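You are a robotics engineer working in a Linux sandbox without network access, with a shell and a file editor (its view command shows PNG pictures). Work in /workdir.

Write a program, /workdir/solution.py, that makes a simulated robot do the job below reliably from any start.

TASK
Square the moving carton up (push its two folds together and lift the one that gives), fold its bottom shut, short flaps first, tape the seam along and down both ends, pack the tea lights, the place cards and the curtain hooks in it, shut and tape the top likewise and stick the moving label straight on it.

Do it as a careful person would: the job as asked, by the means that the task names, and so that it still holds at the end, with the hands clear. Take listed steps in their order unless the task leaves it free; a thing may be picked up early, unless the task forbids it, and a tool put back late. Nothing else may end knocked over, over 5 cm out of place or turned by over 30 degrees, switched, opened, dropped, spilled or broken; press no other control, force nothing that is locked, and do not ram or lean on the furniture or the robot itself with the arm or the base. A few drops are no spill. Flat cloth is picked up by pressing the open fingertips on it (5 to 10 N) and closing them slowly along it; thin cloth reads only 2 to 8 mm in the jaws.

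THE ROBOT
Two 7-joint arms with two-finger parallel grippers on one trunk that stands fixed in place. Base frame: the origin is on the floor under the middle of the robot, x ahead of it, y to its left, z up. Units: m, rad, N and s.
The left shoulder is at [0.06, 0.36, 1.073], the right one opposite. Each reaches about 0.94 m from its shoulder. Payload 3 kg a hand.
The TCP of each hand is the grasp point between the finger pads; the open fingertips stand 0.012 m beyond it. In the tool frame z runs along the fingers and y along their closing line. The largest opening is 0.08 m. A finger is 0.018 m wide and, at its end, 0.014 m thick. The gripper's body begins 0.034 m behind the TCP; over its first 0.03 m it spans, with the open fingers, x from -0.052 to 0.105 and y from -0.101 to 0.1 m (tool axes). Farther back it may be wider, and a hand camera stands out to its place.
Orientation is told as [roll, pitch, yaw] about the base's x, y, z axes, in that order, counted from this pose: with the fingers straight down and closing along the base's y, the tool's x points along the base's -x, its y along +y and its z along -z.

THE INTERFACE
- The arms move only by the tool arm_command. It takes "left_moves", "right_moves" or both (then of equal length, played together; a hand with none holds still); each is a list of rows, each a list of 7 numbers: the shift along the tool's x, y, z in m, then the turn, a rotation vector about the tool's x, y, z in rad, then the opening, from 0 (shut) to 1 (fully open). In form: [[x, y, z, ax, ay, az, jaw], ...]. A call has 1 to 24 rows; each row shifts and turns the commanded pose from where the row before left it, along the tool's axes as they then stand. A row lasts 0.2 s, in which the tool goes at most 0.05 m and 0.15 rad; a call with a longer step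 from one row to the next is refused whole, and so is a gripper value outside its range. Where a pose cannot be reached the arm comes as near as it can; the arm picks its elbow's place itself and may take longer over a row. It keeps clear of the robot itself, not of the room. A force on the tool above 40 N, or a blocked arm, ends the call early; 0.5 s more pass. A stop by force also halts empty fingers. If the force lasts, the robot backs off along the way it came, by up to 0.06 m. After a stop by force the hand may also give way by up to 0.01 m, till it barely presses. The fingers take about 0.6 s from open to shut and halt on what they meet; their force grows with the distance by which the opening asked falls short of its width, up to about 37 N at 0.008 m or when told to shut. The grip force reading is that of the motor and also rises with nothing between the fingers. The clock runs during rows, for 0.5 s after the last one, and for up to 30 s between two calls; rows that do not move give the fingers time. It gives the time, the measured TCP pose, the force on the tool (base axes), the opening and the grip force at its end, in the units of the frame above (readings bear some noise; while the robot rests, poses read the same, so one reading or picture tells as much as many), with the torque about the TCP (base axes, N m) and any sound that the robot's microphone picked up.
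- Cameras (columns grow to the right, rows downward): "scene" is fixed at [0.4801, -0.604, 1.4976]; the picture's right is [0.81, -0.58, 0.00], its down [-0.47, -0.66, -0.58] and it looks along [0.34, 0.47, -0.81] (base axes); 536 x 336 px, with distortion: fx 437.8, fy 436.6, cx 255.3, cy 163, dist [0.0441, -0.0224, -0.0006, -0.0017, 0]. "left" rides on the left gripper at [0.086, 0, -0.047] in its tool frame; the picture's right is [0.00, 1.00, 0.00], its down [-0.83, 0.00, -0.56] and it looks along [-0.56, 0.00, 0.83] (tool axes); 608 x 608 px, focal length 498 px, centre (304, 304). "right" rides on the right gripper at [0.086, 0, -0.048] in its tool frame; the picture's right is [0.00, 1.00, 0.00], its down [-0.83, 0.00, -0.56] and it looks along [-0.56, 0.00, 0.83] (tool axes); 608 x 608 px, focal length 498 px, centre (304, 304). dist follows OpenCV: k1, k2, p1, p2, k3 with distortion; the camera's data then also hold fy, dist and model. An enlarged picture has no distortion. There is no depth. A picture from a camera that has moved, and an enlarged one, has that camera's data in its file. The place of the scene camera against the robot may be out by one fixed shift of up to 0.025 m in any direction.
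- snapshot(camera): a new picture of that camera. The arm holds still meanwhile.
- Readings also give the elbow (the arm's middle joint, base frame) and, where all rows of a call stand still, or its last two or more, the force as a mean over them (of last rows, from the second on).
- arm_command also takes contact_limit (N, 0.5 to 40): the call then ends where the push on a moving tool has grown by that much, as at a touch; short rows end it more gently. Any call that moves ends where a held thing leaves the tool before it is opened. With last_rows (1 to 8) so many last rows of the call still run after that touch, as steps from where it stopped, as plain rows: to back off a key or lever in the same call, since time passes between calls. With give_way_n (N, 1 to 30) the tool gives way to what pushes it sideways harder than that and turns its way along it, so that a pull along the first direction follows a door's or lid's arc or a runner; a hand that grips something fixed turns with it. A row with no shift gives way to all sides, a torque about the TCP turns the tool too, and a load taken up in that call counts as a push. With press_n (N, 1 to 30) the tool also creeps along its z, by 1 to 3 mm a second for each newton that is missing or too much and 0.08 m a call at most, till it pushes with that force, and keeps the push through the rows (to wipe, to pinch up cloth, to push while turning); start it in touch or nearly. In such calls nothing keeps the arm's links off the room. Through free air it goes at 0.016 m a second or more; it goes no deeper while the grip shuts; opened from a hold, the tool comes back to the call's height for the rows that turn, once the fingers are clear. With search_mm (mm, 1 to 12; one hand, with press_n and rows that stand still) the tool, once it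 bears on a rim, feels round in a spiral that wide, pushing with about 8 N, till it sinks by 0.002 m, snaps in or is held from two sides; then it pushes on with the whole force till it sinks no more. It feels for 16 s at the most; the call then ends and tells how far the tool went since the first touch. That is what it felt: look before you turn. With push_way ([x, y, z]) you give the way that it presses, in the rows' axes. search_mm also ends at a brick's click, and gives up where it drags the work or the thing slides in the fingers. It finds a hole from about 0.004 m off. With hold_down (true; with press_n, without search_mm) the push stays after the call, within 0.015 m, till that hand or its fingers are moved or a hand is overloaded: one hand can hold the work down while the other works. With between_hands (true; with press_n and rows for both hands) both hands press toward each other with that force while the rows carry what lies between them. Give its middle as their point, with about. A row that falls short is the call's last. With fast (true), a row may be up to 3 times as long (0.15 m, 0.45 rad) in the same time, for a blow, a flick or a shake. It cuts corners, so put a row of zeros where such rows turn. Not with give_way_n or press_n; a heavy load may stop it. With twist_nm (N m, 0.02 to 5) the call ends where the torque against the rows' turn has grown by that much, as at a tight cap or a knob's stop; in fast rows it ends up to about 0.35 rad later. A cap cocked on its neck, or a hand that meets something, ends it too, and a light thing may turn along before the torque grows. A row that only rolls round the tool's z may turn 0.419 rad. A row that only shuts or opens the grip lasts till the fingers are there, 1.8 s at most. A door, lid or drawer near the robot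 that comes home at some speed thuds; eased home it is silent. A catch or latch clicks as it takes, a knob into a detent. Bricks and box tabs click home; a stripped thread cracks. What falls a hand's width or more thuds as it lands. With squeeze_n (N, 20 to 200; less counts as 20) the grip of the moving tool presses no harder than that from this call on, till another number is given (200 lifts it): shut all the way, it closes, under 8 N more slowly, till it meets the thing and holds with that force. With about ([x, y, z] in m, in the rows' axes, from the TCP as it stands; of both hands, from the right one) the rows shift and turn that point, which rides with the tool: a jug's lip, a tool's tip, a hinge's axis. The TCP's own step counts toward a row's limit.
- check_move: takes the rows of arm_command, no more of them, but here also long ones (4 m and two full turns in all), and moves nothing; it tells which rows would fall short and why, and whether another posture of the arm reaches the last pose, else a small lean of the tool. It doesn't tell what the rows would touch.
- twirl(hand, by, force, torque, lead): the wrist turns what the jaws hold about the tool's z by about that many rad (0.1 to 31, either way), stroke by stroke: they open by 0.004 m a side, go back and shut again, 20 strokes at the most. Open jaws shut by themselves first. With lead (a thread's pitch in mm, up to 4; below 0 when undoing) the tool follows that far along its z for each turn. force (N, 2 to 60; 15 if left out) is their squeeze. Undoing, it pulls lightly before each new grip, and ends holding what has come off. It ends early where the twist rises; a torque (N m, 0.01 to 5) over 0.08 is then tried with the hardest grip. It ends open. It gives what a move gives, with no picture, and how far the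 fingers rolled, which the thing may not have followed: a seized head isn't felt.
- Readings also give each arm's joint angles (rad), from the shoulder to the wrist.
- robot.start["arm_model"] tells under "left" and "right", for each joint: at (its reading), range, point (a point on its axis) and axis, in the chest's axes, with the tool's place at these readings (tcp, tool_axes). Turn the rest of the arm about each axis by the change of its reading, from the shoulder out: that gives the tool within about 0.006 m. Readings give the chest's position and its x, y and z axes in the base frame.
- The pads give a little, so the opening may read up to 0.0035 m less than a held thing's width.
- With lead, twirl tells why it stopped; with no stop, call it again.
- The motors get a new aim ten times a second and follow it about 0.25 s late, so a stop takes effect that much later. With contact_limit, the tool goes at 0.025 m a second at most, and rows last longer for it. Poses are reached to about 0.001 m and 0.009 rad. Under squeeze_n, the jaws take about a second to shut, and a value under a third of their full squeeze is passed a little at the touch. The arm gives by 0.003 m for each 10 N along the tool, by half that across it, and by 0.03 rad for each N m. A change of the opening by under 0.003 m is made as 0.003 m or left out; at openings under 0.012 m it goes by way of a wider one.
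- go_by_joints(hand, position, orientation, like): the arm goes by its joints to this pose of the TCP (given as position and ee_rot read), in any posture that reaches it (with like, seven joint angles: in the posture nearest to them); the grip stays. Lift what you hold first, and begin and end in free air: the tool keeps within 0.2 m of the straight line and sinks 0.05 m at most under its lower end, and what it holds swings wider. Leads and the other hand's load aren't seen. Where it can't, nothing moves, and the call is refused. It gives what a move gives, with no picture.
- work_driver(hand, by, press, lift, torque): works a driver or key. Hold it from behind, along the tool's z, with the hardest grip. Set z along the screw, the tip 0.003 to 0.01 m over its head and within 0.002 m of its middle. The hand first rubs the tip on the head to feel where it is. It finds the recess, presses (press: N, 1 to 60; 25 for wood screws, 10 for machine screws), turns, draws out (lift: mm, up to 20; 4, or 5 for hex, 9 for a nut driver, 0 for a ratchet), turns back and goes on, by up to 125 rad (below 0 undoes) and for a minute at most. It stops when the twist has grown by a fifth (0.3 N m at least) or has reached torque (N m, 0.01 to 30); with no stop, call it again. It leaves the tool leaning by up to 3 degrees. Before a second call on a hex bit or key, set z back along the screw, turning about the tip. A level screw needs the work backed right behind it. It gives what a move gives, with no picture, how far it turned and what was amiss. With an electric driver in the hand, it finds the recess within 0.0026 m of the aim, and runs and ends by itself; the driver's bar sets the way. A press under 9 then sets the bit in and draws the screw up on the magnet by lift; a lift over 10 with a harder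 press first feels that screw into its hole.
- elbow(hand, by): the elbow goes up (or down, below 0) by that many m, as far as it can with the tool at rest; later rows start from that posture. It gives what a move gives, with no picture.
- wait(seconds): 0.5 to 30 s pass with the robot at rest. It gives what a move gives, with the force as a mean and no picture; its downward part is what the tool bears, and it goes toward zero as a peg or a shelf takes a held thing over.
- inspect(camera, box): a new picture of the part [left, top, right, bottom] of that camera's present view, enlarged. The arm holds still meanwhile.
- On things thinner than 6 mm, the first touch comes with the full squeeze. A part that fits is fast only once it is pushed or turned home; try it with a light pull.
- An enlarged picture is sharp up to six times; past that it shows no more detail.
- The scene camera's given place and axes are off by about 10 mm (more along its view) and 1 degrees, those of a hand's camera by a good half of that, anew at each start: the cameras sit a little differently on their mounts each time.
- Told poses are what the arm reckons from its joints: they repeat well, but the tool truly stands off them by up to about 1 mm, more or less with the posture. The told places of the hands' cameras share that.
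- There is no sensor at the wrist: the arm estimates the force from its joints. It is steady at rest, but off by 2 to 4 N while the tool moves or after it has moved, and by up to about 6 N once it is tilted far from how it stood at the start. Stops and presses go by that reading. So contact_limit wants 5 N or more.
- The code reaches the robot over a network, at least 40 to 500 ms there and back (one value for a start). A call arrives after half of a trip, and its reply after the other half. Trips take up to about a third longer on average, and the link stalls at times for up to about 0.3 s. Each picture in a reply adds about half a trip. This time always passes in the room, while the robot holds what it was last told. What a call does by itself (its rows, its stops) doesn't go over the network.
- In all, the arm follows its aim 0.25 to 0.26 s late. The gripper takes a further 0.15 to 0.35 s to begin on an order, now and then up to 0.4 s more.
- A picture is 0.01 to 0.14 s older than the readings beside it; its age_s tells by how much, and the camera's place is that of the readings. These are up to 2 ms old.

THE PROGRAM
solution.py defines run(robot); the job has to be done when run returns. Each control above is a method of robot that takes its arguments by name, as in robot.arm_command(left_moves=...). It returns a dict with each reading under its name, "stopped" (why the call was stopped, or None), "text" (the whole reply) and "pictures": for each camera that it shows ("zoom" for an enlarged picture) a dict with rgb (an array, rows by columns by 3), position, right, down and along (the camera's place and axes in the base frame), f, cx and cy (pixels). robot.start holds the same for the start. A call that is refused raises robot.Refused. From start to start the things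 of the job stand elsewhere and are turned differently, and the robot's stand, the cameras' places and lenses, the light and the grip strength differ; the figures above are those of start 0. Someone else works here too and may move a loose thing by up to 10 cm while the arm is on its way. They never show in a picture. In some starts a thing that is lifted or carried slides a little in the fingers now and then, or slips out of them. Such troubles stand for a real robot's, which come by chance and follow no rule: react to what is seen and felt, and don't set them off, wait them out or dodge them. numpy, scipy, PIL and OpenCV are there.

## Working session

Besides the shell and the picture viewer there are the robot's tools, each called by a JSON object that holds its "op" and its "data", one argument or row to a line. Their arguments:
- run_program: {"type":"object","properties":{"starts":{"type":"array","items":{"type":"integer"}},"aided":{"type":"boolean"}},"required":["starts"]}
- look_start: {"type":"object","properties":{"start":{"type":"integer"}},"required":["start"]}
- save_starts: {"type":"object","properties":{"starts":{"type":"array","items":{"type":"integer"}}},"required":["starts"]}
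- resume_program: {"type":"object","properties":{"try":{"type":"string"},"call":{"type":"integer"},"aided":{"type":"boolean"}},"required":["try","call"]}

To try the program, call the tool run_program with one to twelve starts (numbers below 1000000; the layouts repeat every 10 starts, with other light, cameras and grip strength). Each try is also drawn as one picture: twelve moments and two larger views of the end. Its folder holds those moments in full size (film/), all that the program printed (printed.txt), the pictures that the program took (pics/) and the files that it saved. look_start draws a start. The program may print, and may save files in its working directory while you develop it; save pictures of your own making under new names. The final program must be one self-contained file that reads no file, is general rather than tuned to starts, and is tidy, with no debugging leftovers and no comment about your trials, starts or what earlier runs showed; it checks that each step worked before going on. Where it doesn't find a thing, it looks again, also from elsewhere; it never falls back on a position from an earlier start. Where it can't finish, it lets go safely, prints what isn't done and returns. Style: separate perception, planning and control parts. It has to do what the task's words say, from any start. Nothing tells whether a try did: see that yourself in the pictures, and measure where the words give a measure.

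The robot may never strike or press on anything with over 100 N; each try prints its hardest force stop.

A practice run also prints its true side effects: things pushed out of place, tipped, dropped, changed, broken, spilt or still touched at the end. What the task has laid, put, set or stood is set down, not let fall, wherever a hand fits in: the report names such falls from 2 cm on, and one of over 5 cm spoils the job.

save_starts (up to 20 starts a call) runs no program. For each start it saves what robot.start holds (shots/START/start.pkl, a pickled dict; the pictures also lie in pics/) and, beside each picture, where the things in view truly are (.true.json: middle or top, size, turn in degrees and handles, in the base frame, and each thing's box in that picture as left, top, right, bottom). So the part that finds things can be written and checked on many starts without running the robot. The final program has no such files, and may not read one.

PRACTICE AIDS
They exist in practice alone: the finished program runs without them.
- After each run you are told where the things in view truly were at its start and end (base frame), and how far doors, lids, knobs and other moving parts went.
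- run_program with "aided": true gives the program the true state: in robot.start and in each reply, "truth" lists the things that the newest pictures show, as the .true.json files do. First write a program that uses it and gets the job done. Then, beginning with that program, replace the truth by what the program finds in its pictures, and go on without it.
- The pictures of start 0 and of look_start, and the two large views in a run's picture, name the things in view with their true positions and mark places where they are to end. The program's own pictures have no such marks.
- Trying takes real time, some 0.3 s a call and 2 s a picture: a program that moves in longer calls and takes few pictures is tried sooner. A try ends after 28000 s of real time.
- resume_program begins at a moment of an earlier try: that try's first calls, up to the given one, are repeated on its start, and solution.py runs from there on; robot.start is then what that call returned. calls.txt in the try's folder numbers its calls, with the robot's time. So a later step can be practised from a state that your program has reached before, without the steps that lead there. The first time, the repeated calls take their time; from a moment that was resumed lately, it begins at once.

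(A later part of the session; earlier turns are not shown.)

```bash
cd /workdir; cat dev/src/3_control.py; cat dev/src/1b_finders.py
```

```text
# ---------------------------------------------------------------------------
# Control
# ---------------------------------------------------------------------------

class OutOfReach(Trouble):
    """The robot refused a move."""


class Slipped(Trouble):
    """A held thing left the fingers."""


class Arms:
    """Moves the hands along waypoints and tells when they do not get there."""

    ZERO_AXES = np.diag([-1.0, 1.0, -1.0])
    ROWS_PER_CALL = 24

    def __init__(self, robot):
        self.robot = robot
        self.reply = robot.start
        self.posture = {hand: list(robot.start[hand + '_joint angles']) for hand in HANDS}
        self.aim = {hand: self.pose(hand) for hand in HANDS}
        self.jaw = {hand: min(1.0, self.gap(hand) / OPENING) for hand in HANDS}
        self.adrift = set()
        self.heard = ''

    def pose(self, hand):
        turn = Rotation.from_euler('xyz', self.reply[hand + '_ee_rot']).as_matrix()
        return frame(self.reply[hand + '_position'], turn @ self.ZERO_AXES)

    def gap(self, hand):
        return self.reply[hand + '_finger_gap']

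    def force(self, hand):
        return np.array(self.reply[hand + '_force'], float)

    def _order(self, control, **arguments):
        """Give the robot an order and tell why it was stopped, if it was."""
        try:
            self.reply = control(**arguments)
        except self.robot.Refused as refusal:
            raise OutOfReach(f'the robot refused: {refusal}') from refusal
        self.heard += ' '.join(line for line in self.reply['text'].splitlines() if 'heard' in line)
        return self.reply['stopped']

    def listen(self):
        """The sounds since the last call of this method."""
        heard, self.heard = self.heard, ''
        return heard

    def _rows(self, paths, speed, turn_speed):
        """Rows that lead each hand through its waypoints, the hands keeping in step."""
        rows = {hand: [] for hand in paths}
        for index in range(max(map(len, paths.values()))):
            legs = {}
            for hand, path in paths.items():
                goal = path[min(index, len(path) - 1)]
                goal, jaw = goal if isinstance(goal, tuple) else (goal, self.jaw[hand])
                legs[hand] = self.aim[hand], goal, self.jaw[hand], jaw
                self.aim[hand], self.jaw[hand] = goal, jaw
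            count = max(1, *(int(np.ceil(max(np.divide(apart(*leg[:2]), (speed, turn_speed)))))
                             for leg in legs.values()))
            for hand, (start, goal, first_jaw, jaw) in legs.items():
                step = (place(goal) - place(start)) / count
                turn = turn_between(start, goal) / count
                for row in range(count):
                    axes = between(start, goal, row / count)[:3, :3]
                    opening = first_jaw + (jaw - first_jaw) * (row + 1) / count
                    rows[hand].append([*(step @ axes), *turn, np.clip(opening, 0, 1)])
        return rows

    def move(self, left=None, right=None, speed=0.045, turn_speed=8.0, hold=0, jaws=None, slack=0.005, **options):
        """Follow waypoints, each a pose or (pose, jaw); the speeds are per row.

        With a contact_limit it returns whether a touch ended the move. Any other
        stop raises Trouble, and so does a hand that falls short, unless the slack is None.
        """
        paths = {hand: path if isinstance(path, list) else [path]
                 for hand, path in zip(HANDS, (left, right)) if path is not None}
        for hand, jaw in (jaws or {}).items():
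            self.jaw[hand] = jaw
            paths.setdefault(hand, [self.aim[hand]])
        rows = self._rows(paths, speed, turn_speed)
        for hand in rows:
            rows[hand] = np.array(rows[hand] + [[0] * 6 + [self.jaw[hand]]] * hold, float)
        count = len(next(iter(rows.values())))
        for part in np.array_split(np.arange(count), -(-count // self.ROWS_PER_CALL)):
            moves = {hand + '_moves': rows[hand][part].tolist() for hand in rows}
            stopped = self._order(self.robot.arm_command, **moves, **options)
            if stopped:
                self._settle(HANDS)
                if 'contact_limit' in options and 'as much as was asked' in stopped:
                    return True
                raise (Slipped if 'left the tool' in stopped else Trouble)(f'the arm stopped: {stopped}')
        if 'press_n' in options:
            self._settle(rows)
        elif slack:
            for hand in rows:
                self._check_arrival(hand, slack)
        return False

    def _check_arrival(self, hand, slack):
        if hand in self.adrift:
            self.aim[hand] = self.pose(hand)
            self.adrift.remove(hand)
        distance, angle = apart(self.pose(hand), self.aim[hand])
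        load = norm(self.force(hand))
        if distance > slack + 0.0008 * load or angle > 600 * slack + 0.4 * load:
            self._settle([hand])
            raise Trouble(f'the {hand} hand fell short by {distance:.3f} m and {angle:.0f} degrees')

    def together(self, grips, **options):
        """Move both hands through waypoints that give a pose for each."""
        self.move(*([grip[hand] for grip in grips] for hand in HANDS), **options)

    def lower(self, **goals):
        """Go the last bit toward a thing, where nothing should be in the way."""
        if self.move(**goals, speed=0.005, contact_limit=8):
            raise Trouble('something is in the way of the hand')

    def require_squeeze(self, least):
        """Make sure that the hands press on something between them."""
        across = unit(place(self.pose('left')) - place(self.pose('right')))
        if (self.force('left') - self.force('right')) @ across / 2 < least:
            raise Trouble('the hands do not have the carton between them')

    def _settle(self, hands):
        """Go on from where the hands stand; since a load shifts them, do so once more after the next move."""
        for hand in hands:
            self.aim[hand] = self.pose(hand)
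            self.adrift.add(hand)

    def trim(self):
        """With both hands at rest in free air, take up what they stand off their aims."""
        self.aim = {hand: self.pose(hand) for hand in HANDS}

    def grip(self, hand, jaw):
        """Open or shut the fingers and tell the gap that they come to."""
        self.move(jaws={hand: jaw}, hold=3)
        return self.gap(hand)

    def swing(self, hand, pose):
        """Go to a pose in free air by the joints, in the arm's usual posture."""
        if np.allclose(pose, self.aim[hand]):
            return
        angles = Rotation.from_matrix(pose[:3, :3] @ self.ZERO_AXES).as_euler('xyz')
        stopped = self._order(self.robot.go_by_joints, hand=hand, position=place(pose).tolist(),
                              orientation=angles.tolist(), like=self.posture[hand])
        if stopped:
            self._settle([hand])
            raise Trouble(f'the arm stopped: {stopped}')
        self.aim[hand] = pose
        self.adrift.discard(hand)

    def wait(self, seconds):
        self._order(self.robot.wait, seconds=seconds)

    def picture(self, hand):
        return self.robot.snapshot(camera=hand)['pictures'][hand]


# ---------------------------------------------------------------------------
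# Perception: how the cameras sit on the hands
# ---------------------------------------------------------------------------

MOUNT_SPREAD = np.tile([0.005, 0.005, 0.007, 0.5, 0.5, 0.5], 2)


def remount(views, values):
    """Give the views the mounts that six values for each hand's camera stand for."""
    mounts = {hand: nudge(values[6 * index:][:6]) for index, hand in enumerate(HANDS)}
    for view in views:
        view.remount(mounts[view.hand])
    return mounts


def matched_rays(views):
    """For each pair of views, the rays of the features that both show."""
    sift, features, pairs = cv2.SIFT_create(2500, contrastThreshold=0.015), [], []
    for view in views:
        points, traits = sift.detectAndCompute(cv2.cvtColor(view.rgb, cv2.COLOR_RGB2GRAY), None)
        if len(points) > 2:
            features.append((view, view.rays([point.pt for point in points]), traits))
    for (first, first_rays, first_traits), (second, second_rays, second_traits) in itertools.combinations(features, 2):
        matches = cv2.BFMatcher().knnMatch(first_traits, second_traits, k=2)
        index = np.array([(a.queryIdx, a.trainIdx) for a, b in matches if a.distance < 0.75 * b.distance])
        if len(index):
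            pairs.append((first, second, first_rays[index[:, 0]], second_rays[index[:, 1]]))
    return pairs


def mounts_by_features(views):
    """How far each camera sits off its told place: its rays must meet those of the other views."""
    def misses(scaled, pairs):
        remount(views, scaled * MOUNT_SPREAD)
        for first, second, first_rays, second_rays in pairs:
            rays = first_rays @ first.pose[:3, :3].T, second_rays @ second.pose[:3, :3].T
            normals = np.cross(second.eye - first.eye, rays)
            yield first.f * np.sum(normals[0] * rays[1], axis=1) / np.hypot(*norm(normals, axis=2))

    def residuals(scaled, pairs):
        return np.concatenate([miss / np.sqrt(max(len(miss) / 20, 1)) for miss in misses(scaled, pairs)] + [scaled])

    matches, scaled = matched_rays(views), np.zeros(12)
    for gate in (20, 6, 2.5, 2):
        pairs = [(first, second, first_rays[abs(miss) < gate], second_rays[abs(miss) < gate])
                 for (first, second, first_rays, second_rays), miss in zip(matches, misses(scaled, matches))]
        scaled = least_squares(residuals, scaled, args=(pairs,), loss='soft_l1', f_scale=gate / 4).x
    return scaled * MOUNT_SPREAD


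def mounts_by_edges(views, rough, poses, others):
    """The mounts with which all pictures of the things at these poses agree best."""
    def model(values):
        remount(views, values)
        shapes = [SHAPES[name].at(slid(poses[name], change)) for name, change in zip(poses, values[12:].reshape(-1, 3))]
        return Shape(np.vstack([shape.edges for shape in shapes]), [box for shape in shapes for box in shape.solids])

    spread = [*MOUNT_SPREAD, *(0.01, 0.01, 3) * len(poses)]
    return refine(views, model, spread, others, (8, 6, 4, 3, 2, 2), np.append(rough, np.zeros(3 * len(poses))))[:12]


# ---------------------------------------------------------------------------
# Perception: finding the things
# ---------------------------------------------------------------------------

class NotSeen(Trouble):
    """The pictures do not show a thing."""


def grid(xs, ys, z):
    return np.array([(x, y, z) for x in xs for y in ys])


def outline(*corners):
    return np.vstack([line(*ends) for ends in itertools.pairwise(corners)])


def block_shape(size, colour):
    spots = grid(np.linspace(-0.42, 0.42, 4), (-0.36, 0.36), 0.5) * size
    return Shape.of([Box(np.eye(4), size)], colour=colour, spots=spots)


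def gun_shapes():
    """The tape gun from the side of its roll, and from the side of its steel plate."""
    hub = shift(*ROLL_CENTRE)
    handle = box_from(np.eye(4), *(np.add(ends, (0.001, -0.001)) for ends in HANDLE))
    rim, core = (ring(hub @ shift(z=0.024), radius) for radius in (ROLL_RADIUS, 0.038))
    spots = np.vstack([grid([place(handle.pose)[0]], (-0.18, -0.215, -0.25, -0.285), 0.017),
                       apply(hub, grid((-0.02, 0.02), (-0.02, 0.02), 0.024))])
    roll_side = Shape.of([handle], rim, core, ring(hub @ shift(z=0.029), 0.014), ring(shift(z=0.025), ROLLER_RADIUS),
                         colour='red', spots=spots)
    plate = outline(*[(x, y, -0.029) for x, y in PLATE + PLATE[:1]])
    beside_plate = np.vstack([rim, core]) * (1, 1, -1)
    return roll_side, Shape.of([handle], plate, beside_plate[beside_plate[:, 0, 0] < PLATE[0][0] - 0.004],
                               rim[rim[:, 0, 0] > ROLL_CENTRE[0] + 0.025])


def flat_shape():
    """The flat carton's upper layer, a short and a long wall with two flaps each; the slits count most."""
    lines = []
    for body, reach, fold, flap, slit, low in ((0.047, 0.128, 0.1913, 0.1875, 0.0329, 0.0065),
                                               (0.051, 0.132, -0.1913, -0.1875, 0.0277, 0.0112)):
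        lines += [line((-body, fold, low), (body, fold, low)), line((-reach, flap, 0.002), (-reach, slit, 0.002))]
        for side in (1, -1):
            corners = np.array([(body, flap, low), (reach, flap, low), (reach, slit, 0.012), (body, slit, 0.012)])
            corners[:, 0] *= side
            lines += [outline(*corners)] + 3 * [line(*corners[2:])]
    return Shape.of([], *lines)


SHAPES = {'board': block_shape(BOARD_SIZE, 'dark'), 'label': block_shape((*LABEL_SIZE, 0.0004), 'white'),
          'flat carton': flat_shape(), 'tape': Shape.of([], *(line((-0.1, y, 0), (0.1, y, 0)) for y in (-0.024, 0.024))),
          **dict(zip(('tape gun', 'held gun'), gun_shapes())),
          **{name: block_shape(size, PACK_COLOURS[name]) for name, size in PACK_SIZES.items()}}


def candidates(views, shape, pose, reach, turn, count, others=()):
    """The likeliest poses of a shape that has slid over the table from a pose, but not into other things."""
    placed, size = shape.at(pose), norm(np.ptp(shape.edges[:, 0], axis=0)) / 2
    blur = 3 if size < 0.1 else 6 if reach > 0.05 else 4
    step = 0.0015 * blur * min(1, 1500 * max(norm(view.eye - place(pose)) / view.f for view in views))
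    changes = slides(pose, reach, step, turn, np.degrees(1.3 * step / size))
    for box in others:
        changes = changes[box.distance((changes @ pose)[:, :3, 3]) > 0.01]
    if shape.colour:
        counts = cover(views, placed, changes)
        changes = changes[np.argsort(-counts)[:min(8000 // len(views), np.sum(counts >= 0.6 * counts.max()))]]
    scores, poses = search(views, placed, changes, blur), changes @ pose
    ends = poses[:, :3, 3] + size * np.array([1, -1])[:, None, None] * poses[:, :3, 0]
    for _ in range(count):
        best = np.argmax(scores)
        yield poses[best]
        scores[norm(ends - ends[:, best, None], axis=-1).max(axis=0) < 3 * step] = -np.inf


def fit(views, shape, pose, others):
    """The pose next to a rough one; a fine search tells close parallel edges apart."""
    def refined(start, reaches):
        return slid(start, refine(views, lambda values: shape.at(slid(start, values)), (0.01, 0.01, 5), others, reaches))

    pose = refined(pose, (8, 6, 4))
    changes = slides(pose, 0.005, 0.001, 0, 1)
    return refined(changes[np.argmax(search(views, shape.at(pose), changes, 1, 300))] @ pose, (2, 2))


def require(views, name, shape, others, least):
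    """Make sure that the pictures bear out a shape's edges and its colour."""
    share = support(views, shape, others)
    if shape.colour:
        hits = [view.coloured(shape.spots, shape.colour)[view.sees(shape.spots, others)] for view in views]
        share *= min(1, 2 * sum(map(np.sum, hits)) / max(sum(map(len, hits)), 3))
    if share < least:
        raise NotSeen(f'the {name} cannot be seen')


def find(views, name, guess, reach, turn, others=(), shape=None, least=0.5):
    """The pose of a thing that lies within some distance and angle of a guess."""
    shape = shape or SHAPES[name]
    fits = [fit(views, shape, rough, others) for rough in candidates(views, shape, guess, reach, turn, 4, others)]
    best = max(fits, key=lambda pose: merit(views, shape.at(pose), others, 1))
    require(views, name, shape.at(best), others, least)
    return best


def find_table_edge(views, board):
    xs = board[0, 3] + span(-0.3, -0.18, 0.002)
    edge = Shape.of([], line((0, -0.5, TABLE), (0, 0.35, TABLE)))
    return xs[np.argmax(search(views, edge, np.array([shift(x) for x in xs]), 3))]


def find_all(views):
    """The cameras' mounts, the scene and the flat carton."""
    rough = mounts_by_features(views)
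    remount(views, rough)
    board = find(views, 'board', shift(0.8, 0.15, BOARD_TOP - BOARD_SIZE[2] / 2), 0.2, 25)
    label = find(views, 'label', board @ shift(0.08, 0, LABEL_HEIGHT - board[2, 3]), 0.1, 25)
    others = [feeder_box(label)]
    poses = {'board': board, 'label': label,
             'tape gun': find(views, 'tape gun', shift(0.9, -0.5, GUN_HEIGHT) @ rz(-90), 0.22, 55),
             'flat carton': find(views, 'flat carton', shift(0.75, -0.2, TABLE), 0.16, 22)}
    for name, size in PACK_SIZES.items():
        poses[name] = find(views, name, board @ shift(-0.06, 0, (BOARD_SIZE[2] + size[2]) / 2), 0.17, 90, others)
    mounts = remount(views, mounts_by_edges(views, rough, poses, others))
    poses = {name: fit(views, SHAPES[name], pose, others) for name, pose in poses.items()}
    scene = Scene(find_table_edge(views, board), Box(poses['board'], BOARD_SIZE), poses['label'], poses['tape gun'],
                  {name: Box(poses[name], size) for name, size in PACK_SIZES.items()})
    return mounts, scene, poses['flat carton']


def find_pack(views, name, guess, reach, turn, others):
    return Box(find(views, name, guess.pose, reach, turn, others, block_shape(guess.size, PACK_COLOURS[name])), guess.size)


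def require_footing(pack, board):
    """Make sure that a pack was found at the height of what lies under it."""
    level = BOARD_TOP if board.distance([*pack.pose[:2, 3], BOARD_TOP]) < 0.001 else TABLE
    if abs(pack.pose[2, 3] - pack.size[2] / 2 - level) > 0.001:
        raise NotSeen('a pack does not lie where it seems to')
    return pack


def find_stray_pack(views, name, around, board, others):
    """A pack anywhere around a place, on the board or on the table, on its back or on its side."""
    length, width, height = PACK_SIZES[name]
    found = []
    for size, level in itertools.product(((length, width, height), (length, height, width)), (BOARD_TOP, TABLE)):
        shape = block_shape(size, PACK_COLOURS[name])
        with suppress(NotSeen):
            pose = find(views, name, shift(*around[:2], level + size[2] / 2), 0.25, 90, others, shape)
            found.append((support(views, shape.at(pose), others), require_footing(Box(pose, size), board)))
    if not found:
        raise NotSeen(f'the {name} cannot be seen')
    return max(found, key=lambda entry: entry[0])[1]


def find_gripped_pack(views, name, guess):
    """A pack between the fingers, in whose shade its colour tells little."""
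    return find(views, name, guess.pose, 0.045, 3, shape=block_shape(guess.size, None), least=0)


def find_stray_gun(views, around):
    """The gun anywhere around a place and turned any way."""
    shape = SHAPES['tape gun'].at(inv(shift(*ROLL_CENTRE)))
    return find(views, 'tape gun', shift(*around[:2], GUN_HEIGHT), 0.3, 180, shape=shape) @ inv(shift(*ROLL_CENTRE))


def find_held_gun(views, guess):
    """The pose of the gun in the hand, which may have slid or swung between the jaws."""
    def slipped(values):
        return guess @ shift(*GRIP_SPOT) @ frame(values[:3]) @ rx(values[3]) @ inv(shift(*GRIP_SPOT))

    shape = SHAPES['held gun']
    trials = np.array(list(itertools.product([0], span(-0.03, 0.03, 0.004), span(-0.012, 0.012, 0.004), span(-20, 20, 1.5))))
    scores = search(views, shape.at(guess), np.array([slipped(values) for values in trials]) @ inv(guess), 3)
    values = refine(views, lambda values: shape.at(slipped(values)), (0.001, 0.02, 0.004, 10), (), (6, 4, 3, 2, 2),
                    trials[np.argmax(scores)])
    require(views, 'tape gun', shape.at(slipped(values)), (), 0.4)
    return slipped(values * (0, 1, 1, 1))


def fit_carton(views, carton, reaches):
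    def changed_by(values):
        return Carton(slid(carton.pose, values), carton.corner + values[3], tuple(carton.upper + values[4:]), carton.lower)

    spread = [0.01, 0.01, 5, 3] + [6 if flap in carton.loose_flaps else 0.01 for flap in FLAPS]
    return changed_by(refine(views, lambda values: Shape.of(changed_by(values).boxes()), spread, (), reaches))


def find_carton(views, guess):
    """The carton near a guess; two views also tell a flap that stands quite otherwise."""
    def worth(trial):
        return merit(views, Shape.of(trial.boxes()), (), 2)

    shape = Shape.of(replace(guess, pose=np.eye(4)).boxes())
    poses = [guess.pose, *candidates(views, shape, guess.pose, 0.025, 10, 2), *candidates(views, shape, guess.pose, 0.12, 30, 2)]
    carton = max((fit_carton(views, replace(guess, pose=pose), (8, 6, 4)) for pose in poses), key=worth)
    if len(views) > 1:
        carton = max([carton] + [fit_carton(views, replace(carton, corner=carton.corner + change), (6, 4, 3))
                                 for change in (-5, 5)], key=worth)
        for flap in FLAPS[::-1]:
            if flap in carton.loose_flaps:
                other = max((carton.folded({flap: angle}) for angle in span(-40, 84, 4)), key=worth)
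                carton = other if worth(other) > worth(carton) + 5 else carton
    carton = fit_carton(views, carton, (4, 3, 2, 2))
    distance, angle = apart(carton.pose, guess.pose)
    require(views, 'carton', Shape.of(carton.boxes()), (), 0.25 if distance < 0.015 and angle < 5 else 0.36)
    return carton
```

```bash
cd /workdir; cat dev/src/2_planning.py
```

```text
# ---------------------------------------------------------------------------
# Planning
# ---------------------------------------------------------------------------

GUN_GRIP = shift(*GRIP_SPOT) @ rx(12) @ pointing(-Z, -Y)
TABLE_BOX = box_from(np.eye(4), (0, 2), (-1, 1), (0, TABLE))


def down(camera_side):
    """The tool with its fingertips at the origin, pointing down."""
    return pointing(-Z, camera_side) @ shift(z=-TIP)


def fingertips(face, x, y, height, lean=0.0, camera_side=Y):
    """The fingertips at a point over a face, the wrist leaning toward the face's +y."""
    return face @ shift(x, y, height) @ rx(-lean) @ down(camera_side)


def raised(pose, height):
    return shift(z=height) @ pose


def viewpoint(target, azimuth, pitch, distance):
    """The tool pose from which the hand's camera looks at a target."""
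    camera = frame(target) @ rz(azimuth) @ ry(pitch) @ shift(-distance) @ ry(90) @ rz(90)
    return camera @ inv(CAMERA)


def reach_margin(hand, pose):
    """By how much the arm could stretch further at a pose."""
    wrist = apply(pose, (0, 0, -0.21)) - SHOULDER[hand]
    along = wrist @ pose[:3, 2]
    return 0.719 - np.hypot(along, norm(wrist - along * pose[:3, 2]) - 0.088)


def vantage(hand, target, azimuth, pitch):
    """A viewpoint on the hand's own side, drawn back as far as the arm needs."""
    poses = [viewpoint(target, -azimuth * SIDE[hand], pitch, distance) for distance in span(0.5, 0.7, 0.02)]
    return max(poses, key=lambda pose: min(reach_margin(hand, pose), 0.04))


def wrist_angle(hand, pose):
    """About where the last joint stands for a hand that points down."""
    back = SHOULDER[hand] - place(pose)
    return (heading(pose) - np.degrees(np.arctan2(back[1], back[0])) + 225) % 360 - 225


def wrist_can_turn(hand, pose):
    return -195 < wrist_angle(hand, pose) < 108


def turning_way(hand, start, goal):
    """Waypoints for a hand that points down, turning the way that its last joint allows."""
    turn = wrap(heading(goal) - heading(start))
    turn += 360 * round((wrist_angle(hand, goal) - wrist_angle(hand, start) - turn) / 360)
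    unturned = goal.copy()
    unturned[:3, :3] = rz(-turn)[:3, :3] @ goal[:3, :3]
    way = [between(start, unturned, share) for share in (1 / 3, 2 / 3)]
    return [frame(place(pose), rz(turn * share)[:3, :3] @ pose[:3, :3]) for pose, share in zip(way, (1 / 3, 2 / 3))] + [goal]


def skin(boxes, step=0.012):
    """Points on the surfaces of boxes."""
    points = []
    for box in boxes:
        half = np.array(box.size) / 2
        grid = np.stack(np.meshgrid(*(span(-h, h, step) for h in half)), axis=-1).reshape(-1, 3)
        points.append(apply(box.pose, grid[(np.abs(grid) > half - 1e-6).any(axis=1)]))
    return np.vstack(points)


def clearance(points, obstacles):
    middle = points.mean(axis=0)
    radius = norm(points - middle, axis=1).max()
    near = [box for box in obstacles if box.distance(middle) < radius + 0.05]
    return min([0.05] + [box.distance(points).min() for box in near])


def best_of(candidates, cost, margins):
    """The candidate whose cost plus shortfall of margins is least; margins come cheapest first."""
    best, least = None, np.inf
    for candidate in sorted(candidates, key=cost):
        total = cost(candidate)
        if total >= least:
            break
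        for margin in margins(candidate):
            total += 1000 * min(margin, 0) ** 2 - min(margin, 0)
            if total >= least:
                break
        else:
            best, least = candidate, total
    return best


HAND = skin(hand_boxes(np.eye(4), 0.048))
SHEET = skin([box_from(np.eye(4), (-STANDING, STANDING), (-FLAT_WIDTH / 2, FLAT_WIDTH / 2), (0.004, 0.004))])
FOOTPRINT = skin([box_from(np.eye(4), (-0.185, 0.185), (-0.085, 0.085), (0.004, 0.004)),
                  box_from(np.eye(4), (-0.15, 0.15), (-0.14, 0.14), (0.004, 0.004))], 0.02)


# -- squaring up

SQUEEZED, PINCHED, FIRM, RELEASED = 0.364, 0.347, 0.009, 0.273
OVERFOLD, ROLLING_HEIGHT = 135, 0.245

# Arguments of rocking_grip: the folds are pushed well past square, since the carton springs back.
OPENING_STATIONS = ((45, 0, 9, 15, 0.012), (50, 0.5, 15, 25, 0.01), (55, 1, 28, 35, 0.009),
                    (66, 1, 40, 45, 0.008, -0.008), (85, 1, 50, 50, 0.003, -0.02), (95, 1, 60, 60, 0.002, -0.02),
                    (105, 1, 88, 88, 0.002, -0.02, 0.004), (105, 1, 88, 88, 0.002, -0.02, 0.009),
                    (120, 1, 88, 88, 0.002, -0.02, 0.009), (OVERFOLD, 1, 88, 88, 0, -0.02, 0.009),
                    (OVERFOLD, 1, 88, 88, FIRM, -0.02, 0.009))


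def fold_grip(middle, length, rise, left_lean, right_lean, roll=0.0):
    """Both hands, each with an edge of its fingertips on one of the carton's two folds."""
    half = np.array([0, cos(rise), -sin(rise)]) * length / 2
    return {'left': middle @ ry(roll) @ frame(half) @ rx(-left_lean) @ down(Y) @ shift(FINGER),
            'right': middle @ frame(-half) @ ry(0.69 * roll) @ rx(right_lean) @ down(Y) @ shift(-FINGER)}


def flat_grip(flat, width, lift=0.0, height=0.0):
    """The hands at the folds of the flat carton, the right one lifted."""
    left, right = 0.0036 + height, 0.0078 + height + lift
    rise = np.degrees(np.arctan2(right - left, width))
    return fold_grip(flat @ shift(z=(left + right) / 2), np.hypot(width, right - left), rise, 9, 12)


def diagonal(corner):
    """The distance between the two folds at this angle between the walls."""
    return np.hypot(LENGTH + WIDTH * cos(corner), WIDTH * sin(corner))


def rocking_grip(flat, corner, share, left_lean, right_lean, squeeze, aside=0.0, height=0.0):
    """The hands at the folds of the opening carton, which rocks over its lowest corner.

    The share tells how far the line between the folds has come level.
    """
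    foot = np.array([0, PINCHED / 2 - LENGTH + aside, 0.0036 + 0.002 * share + height])
    tilt = share * np.degrees(np.arcsin(WIDTH * sin(corner) / diagonal(corner)))
    left = foot + LENGTH * np.array([0, cos(tilt), sin(tilt)])
    right = foot + WIDTH * np.array([0, -cos(corner - tilt), sin(corner - tilt)])
    rise = np.degrees(np.arcsin((right[2] - left[2]) / diagonal(corner)))
    return fold_grip(flat @ frame((left + right) / 2), diagonal(corner) - squeeze, rise, left_lean, right_lean)


def level_grip(spot, height, length, roll=90):
    """Both hands level at the folds; at a roll of 90 degrees the carton stands on its flaps."""
    return fold_grip(spot @ shift(z=height), length, 0, 88, 88, roll)


def flat_margins(flat, scene):
    """How well the hands can open the flat carton where it lies, the gun being out of the way."""
    obstacles = scene.obstacles(without='gun')
    grips = [flat_grip(flat, width) for width in (FLAT_WIDTH + 0.011, PINCHED)]
    inside = flat[0, 3] - scene.table_edge
    yield min(inside - 0.035, 0.15 * (inside - 0.06))
    yield 0.001 * (8 - heading(flat))  # turned farther, it brings the left wrist close to its limits
    yield from (0.1 * (grips[0][side][0, 3] - scene.table_edge - 0.05) for side in HANDS)
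    yield from (reach_margin(side, grips[1][side]) - 0.018 for side in HANDS)
    yield reach_margin('right', rocking_grip(flat, *OPENING_STATIONS[6])['right']) - 0.012
    yield clearance(apply(flat, SHEET), obstacles) - 0.012
    yield from (clearance(apply(grip[side], HAND), obstacles) - 0.016 for grip in grips for side in HANDS)


def plan_flat_place(flat, scene):
    """Where near its present place the flat carton can be opened; it turns only as it travels."""
    def moved(change):
        return shift(*change[:2]) @ flat @ rz(change[2])

    changes = [change for change in itertools.product(span(-0.18, 0.06, 0.01), span(-0.1, 0.14, 0.01), span(-25, 25, 5))
               if 0.003 * abs(change[2]) <= np.hypot(*change[:2])]
    return moved(best_of(changes, lambda change: 0.03 * np.hypot(*change[:2]) + 2e-4 * abs(change[2]),
                         lambda change: flat_margins(moved(change), scene)))


def plan_standing_spot(work, scene):
    """Where the carton is set down with both hands level at its folds."""
    obstacles = scene.obstacles(without='gun')

    def spot(change):
        return shift(*change[:2]) @ frame(place(work)) @ rz(change[2])

    def margins(change):
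        grips = [level_grip(spot(change), STANDING, length) for length in (diagonal(OVERFOLD), RELEASED + 0.01)]
        yield spot(change)[0, 3] - scene.table_edge - 0.07
        yield from (reach_margin(side, grip[side]) - 0.015 for side in HANDS for grip in grips)
        yield clearance(apply(spot(change), FOOTPRINT), obstacles) - 0.015
        yield from (clearance(apply(grip[side], HAND), obstacles) - 0.025 for side in HANDS for grip in grips)

    changes = itertools.product(span(-0.04, 0.04, 0.02), span(-0.16, 0.1, 0.01), span(-10, 20, 5))
    return spot(best_of(changes, lambda c: 0.02 * np.hypot(*c[:2]) + 1e-4 * abs(c[2]), margins))


def plan_gun_place(scene, flats, spot, work):
    """Where the gun leaves room for the carton and for the right hand beside it."""
    grips = [flat_grip(flats[-1], FLAT_WIDTH + 0.02), level_grip(spot, STANDING, RELEASED + 0.01),
             *(wall_grip(work, roll, 0, 0.03, True) for roll in (90, 135, 180))]
    points = np.vstack([apply(spot, FOOTPRINT), *(apply(flat, SHEET) for flat in flats),
                        *(apply(grip['right'], HAND) for grip in grips)])

    def margins(change):
        gun = shift(*change) @ scene.gun
        yield apply(gun, (*ROLL_CENTRE, 0))[0] - scene.table_edge - 0.12
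        yield from (reach_margin('right', raised(gun @ GUN_GRIP, height)) - 0.025 for height in (0, 0.2))
        yield clearance(points, gun_boxes(gun)) - 0.018

    changes = itertools.product(span(-0.06, 0, 0.02), span(-0.18, 0, 0.01))
    return shift(*best_of(changes, lambda change: 0.02 * np.hypot(*change), margins)) @ scene.gun


# -- flaps

def crease_path(carton, flap):
    """Shut fingertips that ride on a short flap's free edge and fold it in; they also pin the carton."""
    hinge = carton.wall(flap)[0] @ shift(z=SHORT_HINGE)
    axes = frame(axes=carton.pose[:3, :3]) @ rx(25) @ down(Y)

    def at(angle, radius=FLAP - 0.0045):
        return frame(apply(hinge, (0, radius * sin(angle), radius * cos(angle) + 0.004 * sin(angle) + 0.004))) @ axes

    arc = [at(angle) for angle in span(carton.upper[flap], 100, 5)]
    above = raised(arc[0], carton.face[2, 3] + 0.15 - arc[0][2, 3])
    return [above, raised(arc[0], 0.012)], arc


def short_flap_hold(face, height=-0.001):
    """The open right hand on the free edges of both short flaps."""
    return fingertips(face, 0, -0.004, height, -27)


def long_flap_push(face, hand, angle):
    """A nearly level hand on the outside of the long flap on its side."""
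    radius = np.interp(angle, (0, 45, 60, 75), (0.074, 0.055, 0.052, 0.048))
    across = WIDTH / 2 + 0.001 - radius * sin(angle) + 0.002 * cos(angle)
    height = 0.002 + radius * cos(angle) + 0.010 * sin(angle)
    return fingertips(face, 0, SIDE[hand] * across, height, SIDE[hand] * np.interp(angle, (60, 88), (80, 70)))


def long_flap_press(face, angle, off=0.0):
    """The left hand's fingertips flat on the outside of the left long flap."""
    lean = max(90 - angle, 15)
    off += PLY / 2 + FINGER * sin(lean + angle - 90)
    return fingertips(face, -0.045, WIDTH / 2 - 0.062 * sin(angle) + off * cos(angle),
                      LONG_HINGE - FACE + 0.062 * cos(angle) + off * sin(angle), lean)


def beside_long_flap(face, hand):
    """The way of a hand from above to the outside of its long flap."""
    upright = long_flap_push(face, hand, 0)
    return [shift(0, SIDE[hand] * 0.05, 0.12) @ upright, shift(y=SIDE[hand] * 0.05) @ upright]


def long_flap_hold(face, angle, extra=0.0):
    """The left hand and its jaw across the seam at the near end, a finger on each long flap."""
    pose = face @ shift(-0.075, 0, 0.008 + 0.067 * cos(angle) + extra) @ ry(-25) @ down(-X)
    return pose, min(1.0, (WIDTH + 0.002 - 0.134 * sin(angle)) / OPENING)


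def side_hold(face, height):
    """The left hand on the left long flap, beside the path of the tape gun."""
    return fingertips(face, -0.02, 0.06, height + 0.003, 23)


def splay_grip(face, across, height):
    return {hand: fingertips(face, -0.015, SIDE[hand] * across, height, SIDE[hand] * 20, SIDE[hand] * Y)
            for hand in HANDS}


# -- taping

def gun_at(face, x, height, slant):
    """The gun over the seam, its roller at (x, height), the handle slanting up toward the robot."""
    return face @ shift(x, 0, height) @ ry(slant) @ frame(axes=np.column_stack([-Z, X, -Y]))


END = (LENGTH + PLY) / 2 + ROLLER_RADIUS
TOP = CLOSED - FACE + ROLLER_RADIUS
LEG = -0.048
UPRIGHT, LOW = 87.5, 28

# Stations of the roller: x, height and slant. Where they lie in the carton, the give of arm and grip presses the tape on.
TAPE_APPROACH = (END + 0.012, 0.04, UPRIGHT), (END + 0.008, LEG, UPRIGHT)
TAPE_START = [(END - 0.014, LEG, UPRIGHT)]
TAPE_FAR_END = [(END - 0.016, LEG / 2, UPRIGHT)], [(END - 0.018, 0, UPRIGHT)]
TAPE_FAR_EDGE = (END - 0.022, TOP - 0.005, UPRIGHT), (END - 0.04, TOP - 0.008, UPRIGHT), (0.045, TOP - 0.008, 84)
TAPE_SEAM = [(-0.005, TOP - 0.008, 80)], [(-0.055, TOP - 0.008, 80)], [(-0.108, TOP - 0.008, 68)]
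TAPE_NEAR_EDGE = (-END - 0.004, TOP - 0.012, 52), (-END - 0.004, -0.008, 34)
TAPE_NEAR_END = (-END + 0.011, -0.008, LOW), (-END + 0.011, -0.03, LOW)
TAPE_STOP = [(-END + 0.011, -0.045, LOW)]
TAPE_PARTING = (-END - 0.012, LEG, 35), (-END - 0.028, LEG + 0.01, 40), (-END - 0.028, 0.08, 40)


# -- turning over

def rolled(ground, roll, clear=0.0):
    """The carton rolled away from the robot over a place; at roll 0 its open flaps are down."""
    height = (LENGTH + PLY) / 2 * sin(roll) + max(STANDING * cos(roll), -CLOSED * cos(roll))
    return ground @ shift(z=height + clear) @ ry(roll)


def wall_grip(ground, roll, clear, gap, second=False):
    """Both hands level against the long walls, for the first or the second quarter turn."""
    spot = apply(rolled(ground, roll, clear), (-0.05, 0, -0.036 if second else 0.022))
    spin = roll - (180 if second else 45)
    lean = 13 * cos(spin)
    across = (WIDTH + PLY) / 2 + gap + FINGER * abs(sin(lean))
    return {hand: frame(spot, ground[:3, :3]) @ ry(spin) @ shift(y=side * across) @ rx(side * lean)
            @ pointing(-side * Y, Z) @ shift(z=-TIP) for hand, side in SIDE.items()}


# -- packing and labelling

PACK_LEAN, PACK_DEPTH = 15, 0.014

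# The hands, turns, leans, tilts and offsets to choose from for a grasp.
STOWING_GRASPS = ['right'], (0, 180), [PACK_LEAN], [0], (0, -0.012, 0.012)
ALL_GRASPS = HANDS, (0, 180), (-35, -25, -15, 0, 15, 25, 35), span(-21, 21, 7), span(-0.022, 0.022, 0.011)
LABEL_LAYING = (0.006, 0.085), (-0.02, 0.064), (-0.033, 0.032), (-0.038, 0.02)


def in_carton(face, x, height, tilt=0.0, y=0.0):
    """The right hand inside the carton, the fingertips this far over its floor."""
    return face @ shift(x, y, height - FACE - SHORT_HINGE + PLY / 2) @ ry(tilt) @ rx(PACK_LEAN) @ down(Y)


def stow_path(carton, size, under=None):
    """The way of a held pack into the carton: to the near end, or onto a pile of some height in the middle."""
    rest = size[2] - PACK_DEPTH
    if under is None:
        stations = [(0, 0.093, 0), (-0.02, 0.063, 15), (-0.045, 0.048, 32), (-0.047, rest + 0.008, 32)]
    else:
        stations = [(0.002, 0.1, 0), (0.002, under + rest, 0)]
    hand, walls = skin(hand_boxes(np.eye(4), 0.06)), carton.boxes()[:8]
    y = max(span(-0.02, 0.01, 0.002),
            key=lambda y: min(0.008, clearance(apply(in_carton(carton.face, *stations[-1], y), hand), walls[2:4] + walls[6:]))
            - 0.01 * abs(y))
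    return [in_carton(carton.face, *station, y) for station in [(0, 0.22, 0), *stations]]


def pack_grasp(pack, turn, lean, tilt=0.0, offset=0.0):
    """A grasp across a pack's width, the wrist leaning away from the camera."""
    top = pack.pose @ rz(turn) @ shift(offset, 0, pack.size[2] / 2 - PACK_DEPTH)
    return top @ rx(tilt) @ ry(-lean) @ down(X)


def plan_grasp(choices, pack, obstacles, room=0.003):
    """The hand and the pose for the plainest grasp of a pack that is within reach and has room, or None."""
    points = skin(hand_boxes(np.eye(4), pack.size[1] + 0.02))

    def margins(choice):
        hand, pose = choice[0], pack_grasp(pack, *choice[1:])
        yield 0 if wrist_can_turn(hand, pose) else -1
        yield min(reach_margin(hand, pose), reach_margin(hand, raised(pose, 0.18))) - 0.015
        for height in span(0, 0.12, 0.03):
            yield clearance(apply(raised(pose, height), points), obstacles + [TABLE_BOX]) - 0.008

    def cost(choice):
        hand, turn, lean, tilt, offset = choice
        return (1e-3 * (hand == 'right') + 1e-6 * abs(wrap(heading(pack.pose) + turn - 90))
                + 2e-5 * abs(lean) + 1e-5 * tilt ** 2 + 0.03 * abs(offset))

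    best = best_of(itertools.product(*choices), cost, margins)
    return (best[0], pack_grasp(pack, *best[1:])) if min(margins(best)) + 0.008 > room else None


def plan_relay(hand, pack, grasp, board, obstacles):
    """A free place on the board where a pack can be put so that the right hand gets at it."""
    held = inv(pack.pose) @ grasp
    points = skin(hand_boxes(np.eye(4), pack.size[1] + 0.02))

    def placed(spot):
        pose = board.pose @ shift(spot[0], spot[1], (BOARD_SIZE[2] + pack.size[2]) / 2) @ rz(spot[2])
        return Box(pose, pack.size)

    def margins(spot):
        box = placed(spot)
        grasps = (hand, box.pose @ held), ('right', pack_grasp(box, 0 if spot[2] > 0 else 180, PACK_LEAN))
        yield from (0 if wrist_can_turn(*grasp) else -1 for grasp in grasps)
        yield from (reach_margin(side, raised(pose, height)) - 0.022 for side, pose in grasps for height in (0, 0.18))
        yield clearance(skin([box]), obstacles) - 0.015
        for (_, pose), height in itertools.product(grasps, span(0, 0.12, 0.04)):
            yield clearance(apply(raised(pose, height), points), obstacles) - 0.014

    spots = itertools.product(span(-0.145, -0.025, 0.01), span(-0.095, 0.045, 0.01), (90, -90, 60, -120))
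    return placed(best_of(spots, lambda spot: 0.005 * (spot[0] + spot[1] + 1) + 2e-4 * (abs(spot[2]) != 90), margins))


def label_grip(surface, x, height, lean=40):
    """The left hand at the near end of a label, one finger over it and one under it."""
    return surface @ shift(x, 0, height) @ ry(-lean) @ down(Y)


def label_dab(surface, x, height):
    """The right hand's fingertips across a label."""
    return surface @ shift(x, 0, height + 0.003) @ rz(15) @ ry(17) @ down(X)


def plan_work_place(scene):
    """The place on the table where both arms can do every step on the carton."""
    obstacles, hand = scene.obstacles(without='gun'), skin(hand_boxes(np.eye(4), 0.04))
    body = skin([box_from(np.eye(4), (-0.13, 0.13), (-0.085, 0.085), (0.0, 0.05))], 0.02)
    bottom, top = (shift(z=height + FACE) for height in (STANDING, CLOSED))
    grips = [wall_grip(np.eye(4), roll, 0, 0.012, second) for roll, second in
             ((0, False), (90, False), (90, True), (135, True), (180, True))]
    poses = {'left': [long_flap_hold(top, 90)[0], side_hold(top, 0), long_flap_press(top, 90), splay_grip(top, 0.055, 0.06)['left'],
                      label_grip(top @ shift(y=0.04), 0.006, 0.09), *(grip['left'] for grip in grips)],
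             'right': [gun_at(top, END + 0.012, LEG, UPRIGHT) @ GUN_GRIP, in_carton(top, -0.047, 0.037, 32),
                       gun_at(bottom, END + 0.012, 0.04, UPRIGHT) @ GUN_GRIP]}

    def ground(spot):
        return shift(*spot[:2], TABLE) @ rz(spot[2])

    def margins(spot):
        yield spot[0] - 0.085 - scene.table_edge
        reaches = [reach_margin(side, ground(spot) @ pose) for side in HANDS for pose in poses[side]]
        yield from (min(reach - 0.018, 0.25 * (reach - 0.045)) for reach in reaches)
        yield 2 * (clearance(apply(ground(spot), body), obstacles) - 0.045)
        for grip in grips[2:]:
            yield from (2 * (clearance(apply(ground(spot) @ grip[side], hand), obstacles) - 0.01) for side in HANDS)

    spots = itertools.product(span(0.62, 0.74, 0.01), span(-0.4, -0.1, 0.01), span(-15, 10, 2.5))
    return ground(best_of(spots, lambda spot: 0.01 * np.hypot(spot[0] - 0.67, spot[1] + 0.22) + 2e-5 * abs(spot[2]),
                          margins))
```

```bash
cd /workdir; cat dev/src/0a_geometry.py dev/src/0b_models.py; cat dev/off.py
```

```text
"""Erect a moving carton, tape its bottom, pack it, tape its top and label it.

Parts: geometry, perception (what is where), planning (hand poses for each
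step), control (arm motion) and the job, which looks, acts and checks in turn.
Lengths are in m and angles in degrees; poses are 4 x 4 matrices in the base frame.
"""
import itertools
from contextlib import suppress
from dataclasses import dataclass, replace
from functools import cached_property, lru_cache, partial

import cv2
import numpy as np
from numpy.linalg import inv, norm
from scipy.optimize import least_squares
from scipy.spatial.transform import Rotation


class Trouble(Exception):
    """A step did not go as planned."""


# ---------------------------------------------------------------------------
# Geometry
# ---------------------------------------------------------------------------

X, Y, Z = np.eye(3)
HANDS = ('left', 'right')
SIDE = {'left': 1, 'right': -1}


def sin(degrees):
    return np.sin(np.radians(degrees))


def cos(degrees):
    return np.cos(np.radians(degrees))


def wrap(degrees, period=360):
    return (degrees + period / 2) % period - period / 2


def unit(vector):
    vector = np.asarray(vector, float)
    return vector / norm(vector, axis=-1, keepdims=True)


def frame(origin=(0, 0, 0), axes=np.eye(3)):
    pose = np.eye(4)
    pose[:3, :3], pose[:3, 3] = axes, origin
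    return pose


def shift(x=0.0, y=0.0, z=0.0):
    return frame((x, y, z))


def rx(degrees):
    c, s = cos(degrees), sin(degrees)
    return frame(axes=[[1, 0, 0], [0, c, -s], [0, s, c]])


def ry(degrees):
    c, s = cos(degrees), sin(degrees)
    return frame(axes=[[c, 0, s], [0, 1, 0], [-s, 0, c]])


def rz(degrees):
    c, s = cos(degrees), sin(degrees)
    return frame(axes=[[c, -s, 0], [s, c, 0], [0, 0, 1]])


def nudge(change):
    """The pose for a shift (m) followed by a rotation vector (degrees)."""
    return frame(change[:3], cv2.Rodrigues(np.radians(change[3:6]))[0])


def apply(pose, points):
    points = np.asarray(points, float)
    return (points.reshape(-1, 3) @ pose[:3, :3].T + pose[:3, 3]).reshape(points.shape)


def place(pose):
    return pose[:3, 3].copy()


def heading(pose):
    return np.degrees(np.arctan2(pose[1, 0], pose[0, 0]))


def turn_between(first, second):
    """The rotation vector (rad, in the first pose's axes) that leads to the second."""
    return Rotation.from_matrix(first[:3, :3].T @ second[:3, :3]).as_rotvec()


def apart(first, second):
    """The distance and the angle between two poses."""
    return norm(place(first) - place(second)), np.degrees(norm(turn_between(first, second)))


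def between(first, second, share):
    turn = Rotation.from_rotvec(share * turn_between(first, second)).as_matrix()
    return frame(place(first) + share * (place(second) - place(first)), first[:3, :3] @ turn)


def pointing(along, camera_side):
    """Tool axes with the fingers along one direction and the camera toward the other."""
    z = unit(along)
    x = unit(camera_side - z * np.dot(camera_side, z))
    return frame(axes=np.column_stack([x, np.cross(z, x), z]))


def span(first, last, step):
    """Evenly spaced values from first to last, at most step apart."""
    return np.linspace(first, last, int(np.ceil(abs(last - first) / step - 1e-9)) + 1)


@dataclass
class Box:
    pose: np.ndarray
    size: tuple

    def distance(self, points):
        """How far each point lies outside the box (below 0 inside)."""
        beyond = np.abs(apply(inv(self.pose), points)) - np.array(self.size) / 2
        return norm(np.maximum(beyond, 0), axis=-1) + np.minimum(beyond.max(axis=-1), 0)

    def corners(self):
        signs = np.array(list(itertools.product((-1, 1), repeat=3)))
        return apply(self.pose, signs * np.array(self.size) / 2)


def box_from(pose, x, y, z):
    """The box that covers these ranges in the axes of a pose."""
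    ranges = np.array([x, y, z], float)
    return Box(pose @ frame(ranges.mean(axis=1)), tuple(np.abs(ranges[:, 1] - ranges[:, 0])))


# ---------------------------------------------------------------------------
# What the things and the hands measure
# ---------------------------------------------------------------------------

TABLE = 0.74
BOARD_SIZE = (0.35, 0.26, 0.009)
BOARD_TOP = TABLE + BOARD_SIZE[2]
PACK_SIZES = {'tea lights': (0.082, 0.042, 0.042), 'place cards': (0.095, 0.052, 0.030),
              'curtain hooks': (0.075, 0.045, 0.034)}
PACK_COLOURS = {'tea lights': 'teal', 'place cards': 'white', 'curtain hooks': 'yellow'}
LABEL_SIZE = (0.114, 0.076)
LABEL_HEIGHT = 0.824

# The carton: between the middles of its walls, and from the middle of a wall to its hinges.
LENGTH, WIDTH, FLAP, PLY = 0.223, 0.164, 0.080, 0.0035
LONG_HINGE, SHORT_HINGE, FACE = 0.051, 0.047, 0.049
STANDING, CLOSED = LONG_HINGE + FLAP, LONG_HINGE + PLY / 2
FLAT_WIDTH = 0.383
FLAPS = NEAR, FAR, LEFT, RIGHT = range(4)

# The tape gun, from the middle of its roller; it lies on its side, the handle toward -y.
ROLLER_RADIUS, ROLL_RADIUS, ROLL_CENTRE = 0.012, 0.0545, (-0.0605, -0.106)
HANDLE = (-0.045, -0.023), (-0.295, -0.166), (-0.017, 0.017)
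PLATE = (-0.076, -0.076), (-0.076, -0.182), (-0.019, -0.182), (-0.008, -0.048), (0.003, -0.003), (-0.007, 0.003)
GRIP_SPOT, GUN_HEIGHT = (-0.034, -0.188), TABLE + 0.029

OPENING, TIP, FINGER = 0.08, 0.012, 0.009
SHOULDER = {hand: np.array([0.06, 0.36 * SIDE[hand], 1.073]) for hand in HANDS}
CAMERA = shift(0.086, 0, -0.047) @ ry(-34.26) @ rz(90)


def hand_boxes(pose, gap, fingers=True):
    parts = [((-0.024, 0.024), (-0.101, 0.101), (-0.105, -0.034)),
             ((-0.052, 0.0), (-0.018, 0.018), (-0.080, -0.042)),
             ((0.0, 0.112), (-0.018, 0.018), (-0.080, -0.047)),
             ((-0.047, 0.047), (-0.047, 0.047), (-0.300, -0.105))]
    for side in (1, -1) if fingers else ():
        parts.append(((-FINGER, FINGER), (side * gap / 2, side * (gap / 2 + 0.014)), (-0.008, TIP)))
        parts.append(((-0.011, 0.011), (side * gap / 2, side * (gap / 2 + 0.024)), (-0.034, -0.008)))
    return [box_from(pose, *part) for part in parts]


def gun_boxes(pose):
    """Boxes that cover the handle, the roll and the head."""
    hub = pose @ shift(*ROLL_CENTRE)
    roll = [box_from(hub @ rz(turn), (-0.052, 0.052), (-0.0215, 0.0215), (-0.029, 0.024))
            for turn in (0, 45, 90, 135)]
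    return [box_from(pose, *HANDLE), box_from(pose, (-0.05, 0.012), (-0.06, 0.012), (-0.029, 0.026)),
            Box(hub, (0.028, 0.028, 0.058)), *roll]


def feeder_box(label):
    return box_from(label, (-0.034, 0.086), (-0.060, 0.060), (BOARD_TOP - LABEL_HEIGHT, 0))


def label_box(label):
    return Box(label, (*LABEL_SIZE, 0.0004))


@dataclass(frozen=True)
class Carton:
    """The opened carton: x runs along its seam and z toward the flaps called upper."""

    pose: np.ndarray
    corner: float = 90.0
    upper: tuple = (0.0, 0.0, 0.0, 0.0)
    lower: tuple = (0.0, 0.0, 0.0, 0.0)

    @property
    def face(self):
        """The middle of the plane in which the upper flaps are hinged."""
        return self.pose @ shift(z=FACE)

    @property
    def loose_flaps(self):
        """The upper flaps that are neither pressed flat nor caught under a long one."""
        free = FLAPS if max(self.upper[LEFT:]) < 25 else (LEFT, RIGHT)
        return [flap for flap in free if self.upper[flap] < 89]

    @property
    def top(self):
        """The middle of the outside of the shut upper flaps."""
        return self.pose @ shift(z=CLOSED)

    def folded(self, angles):
        return replace(self, upper=tuple(angles.get(flap, old) for flap, old in enumerate(self.upper)))

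    def wall(self, flap):
        """A wall's middle, with x along it and y inward, and its length."""
        if flap in (NEAR, FAR):
            side = 1 if flap == FAR else -1
            return self.pose @ shift(side * LENGTH / 2) @ rz(self.corner + 90 - 90 * side), WIDTH
        side = 1 if flap == LEFT else -1
        middle = side * WIDTH / 2 * np.array([cos(self.corner), sin(self.corner)])
        return self.pose @ shift(*middle) @ rz(90 + 90 * side), LENGTH

    def flap_box(self, flap, end=1):
        wall, length = self.wall(flap)
        hinge = SHORT_HINGE if flap in (NEAR, FAR) else LONG_HINGE
        angle = (self.upper if end > 0 else self.lower)[flap]
        half = length / 2 - (0.0055 if flap in (NEAR, FAR) else 0.0015)
        return box_from(wall @ shift(z=end * hinge) @ rx(-end * angle),
                        (-half, half), (-PLY / 2, PLY / 2), (0, end * FLAP))

    def boxes(self):
        walls = []
        for flap in FLAPS:
            wall, length = self.wall(flap)
            height = 2 * (SHORT_HINGE if flap in (NEAR, FAR) else LONG_HINGE)
            walls.append(Box(wall, (length + (-PLY if flap in (NEAR, FAR) else PLY), PLY, height)))
        return walls + [self.flap_box(flap, end) for end in (1, -1) for flap in FLAPS]


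@dataclass
class Scene:
    """What lies on the table besides the carton."""

    table_edge: float
    board: Box
    label: np.ndarray
    gun: np.ndarray
    packs: dict

    def obstacles(self, without=None):
        packs = [box for name, box in self.packs.items() if name != without]
        gun = [] if without == 'gun' else gun_boxes(self.gun)
        return [self.board, feeder_box(self.label), label_box(self.label), *gun, *packs]


import pickle,glob,json,os,sys,time
from PIL import Image
for f in sorted(glob.glob('/workdir/dev/src/[012]*.py')): exec(open(f).read())
if 'SURVEY' not in globals(): exec(open('/workdir/dev/sv.py').read())
np.set_printoptions(precision=3,suppress=True,linewidth=170)
def picture(path):
    d=json.load(open(path[:-4]+'.json')); d={k:(np.array(v) if isinstance(v,list) else v) for k,v in d.items()}
    d['rgb']=np.array(Image.open(path).convert('RGB')); return d
def handposes(reply):
    return {h:(frame(reply[h+'_position'],Rotation.from_euler('xyz',reply[h+'_ee_rot']).as_matrix()@np.diag([-1.,1,-1])),reply[h+'_finger_gap']) for h in HANDS}
class Run:
    def __init__(s,name):
        s.dir=sorted(glob.glob('/workdir/runs/%s*'%name))[-1]; s.rec=pickle.load(open(glob.glob(s.dir+'/**/rec.pkl',recursive=True)[0],'rb')); s.log=s.rec['log']
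        s.files={}
        for f in glob.glob(s.dir+'/pics/*.png'): s.files[int(os.path.basename(f)[:3])]=f
        fs=[f for k,f in sorted(s.files.items()) if k>0]
        for e in s.log[::-1]:
            while not (e['camera'] in os.path.basename(fs[-1]) and np.allclose(json.load(open(fs[-1][:-4]+'.json'))['position'],e['position'],atol=3e-4)): fs.pop()
            e['file']=fs.pop()
        s.mount=s.rec.get('mount') or {h:np.eye(4) for h in HANDS}
    def view(s,i,scale=1.0):
        e=s.log[i]; p=picture(e['file']); assert np.allclose(p['position'],e['position'],atol=1e-3)
        v=View(p,e['camera'],handposes(e['reply']) if 'left_position' in e['reply'] else {h:(viewpoint(*SURVEY[h][i//2]),0.08) for h in HANDS},s.mount[e['camera']],scale); v.truth={t['name'].replace('moving carton ',''):t for t in e['truth'] or []}; return v
def sheet(ims,cols,size=None,path='/workdir/v/a.png'):
    if size: ims=[cv2.resize(i,(size,int(size*i.shape[0]/i.shape[1])),interpolation=cv2.INTER_AREA) for i in ims]
    ims=ims+[ims[0]*0]*(-len(ims)%cols)
    Image.fromarray(np.vstack([np.hstack(ims[i:i+cols]) for i in range(0,len(ims),cols)])).save(path)
def dots(v,pts,col=(0,255,0),im=None,r=0):
    im=v.rgb.copy() if im is None else im
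    for u in v.pixels(np.array(pts)):
        if 0<=u[0]<607 and 0<=u[1]<607: cv2.circle(im,(int(round(u[0])),int(round(u[1]))),r,col,-1)
    return im
def up(im): return np.ascontiguousarray(im[::-1,::-1])
def boxline(b,n=30):
    c=b.corners(); return np.vstack([np.linspace(c[i],c[j],n) for i in range(8) for j in range(i) if bin(i^j).count('1')==1])
def tbox(t): return Box(frame(t['centre'])@rz(t['yaw']),t['size'])
```

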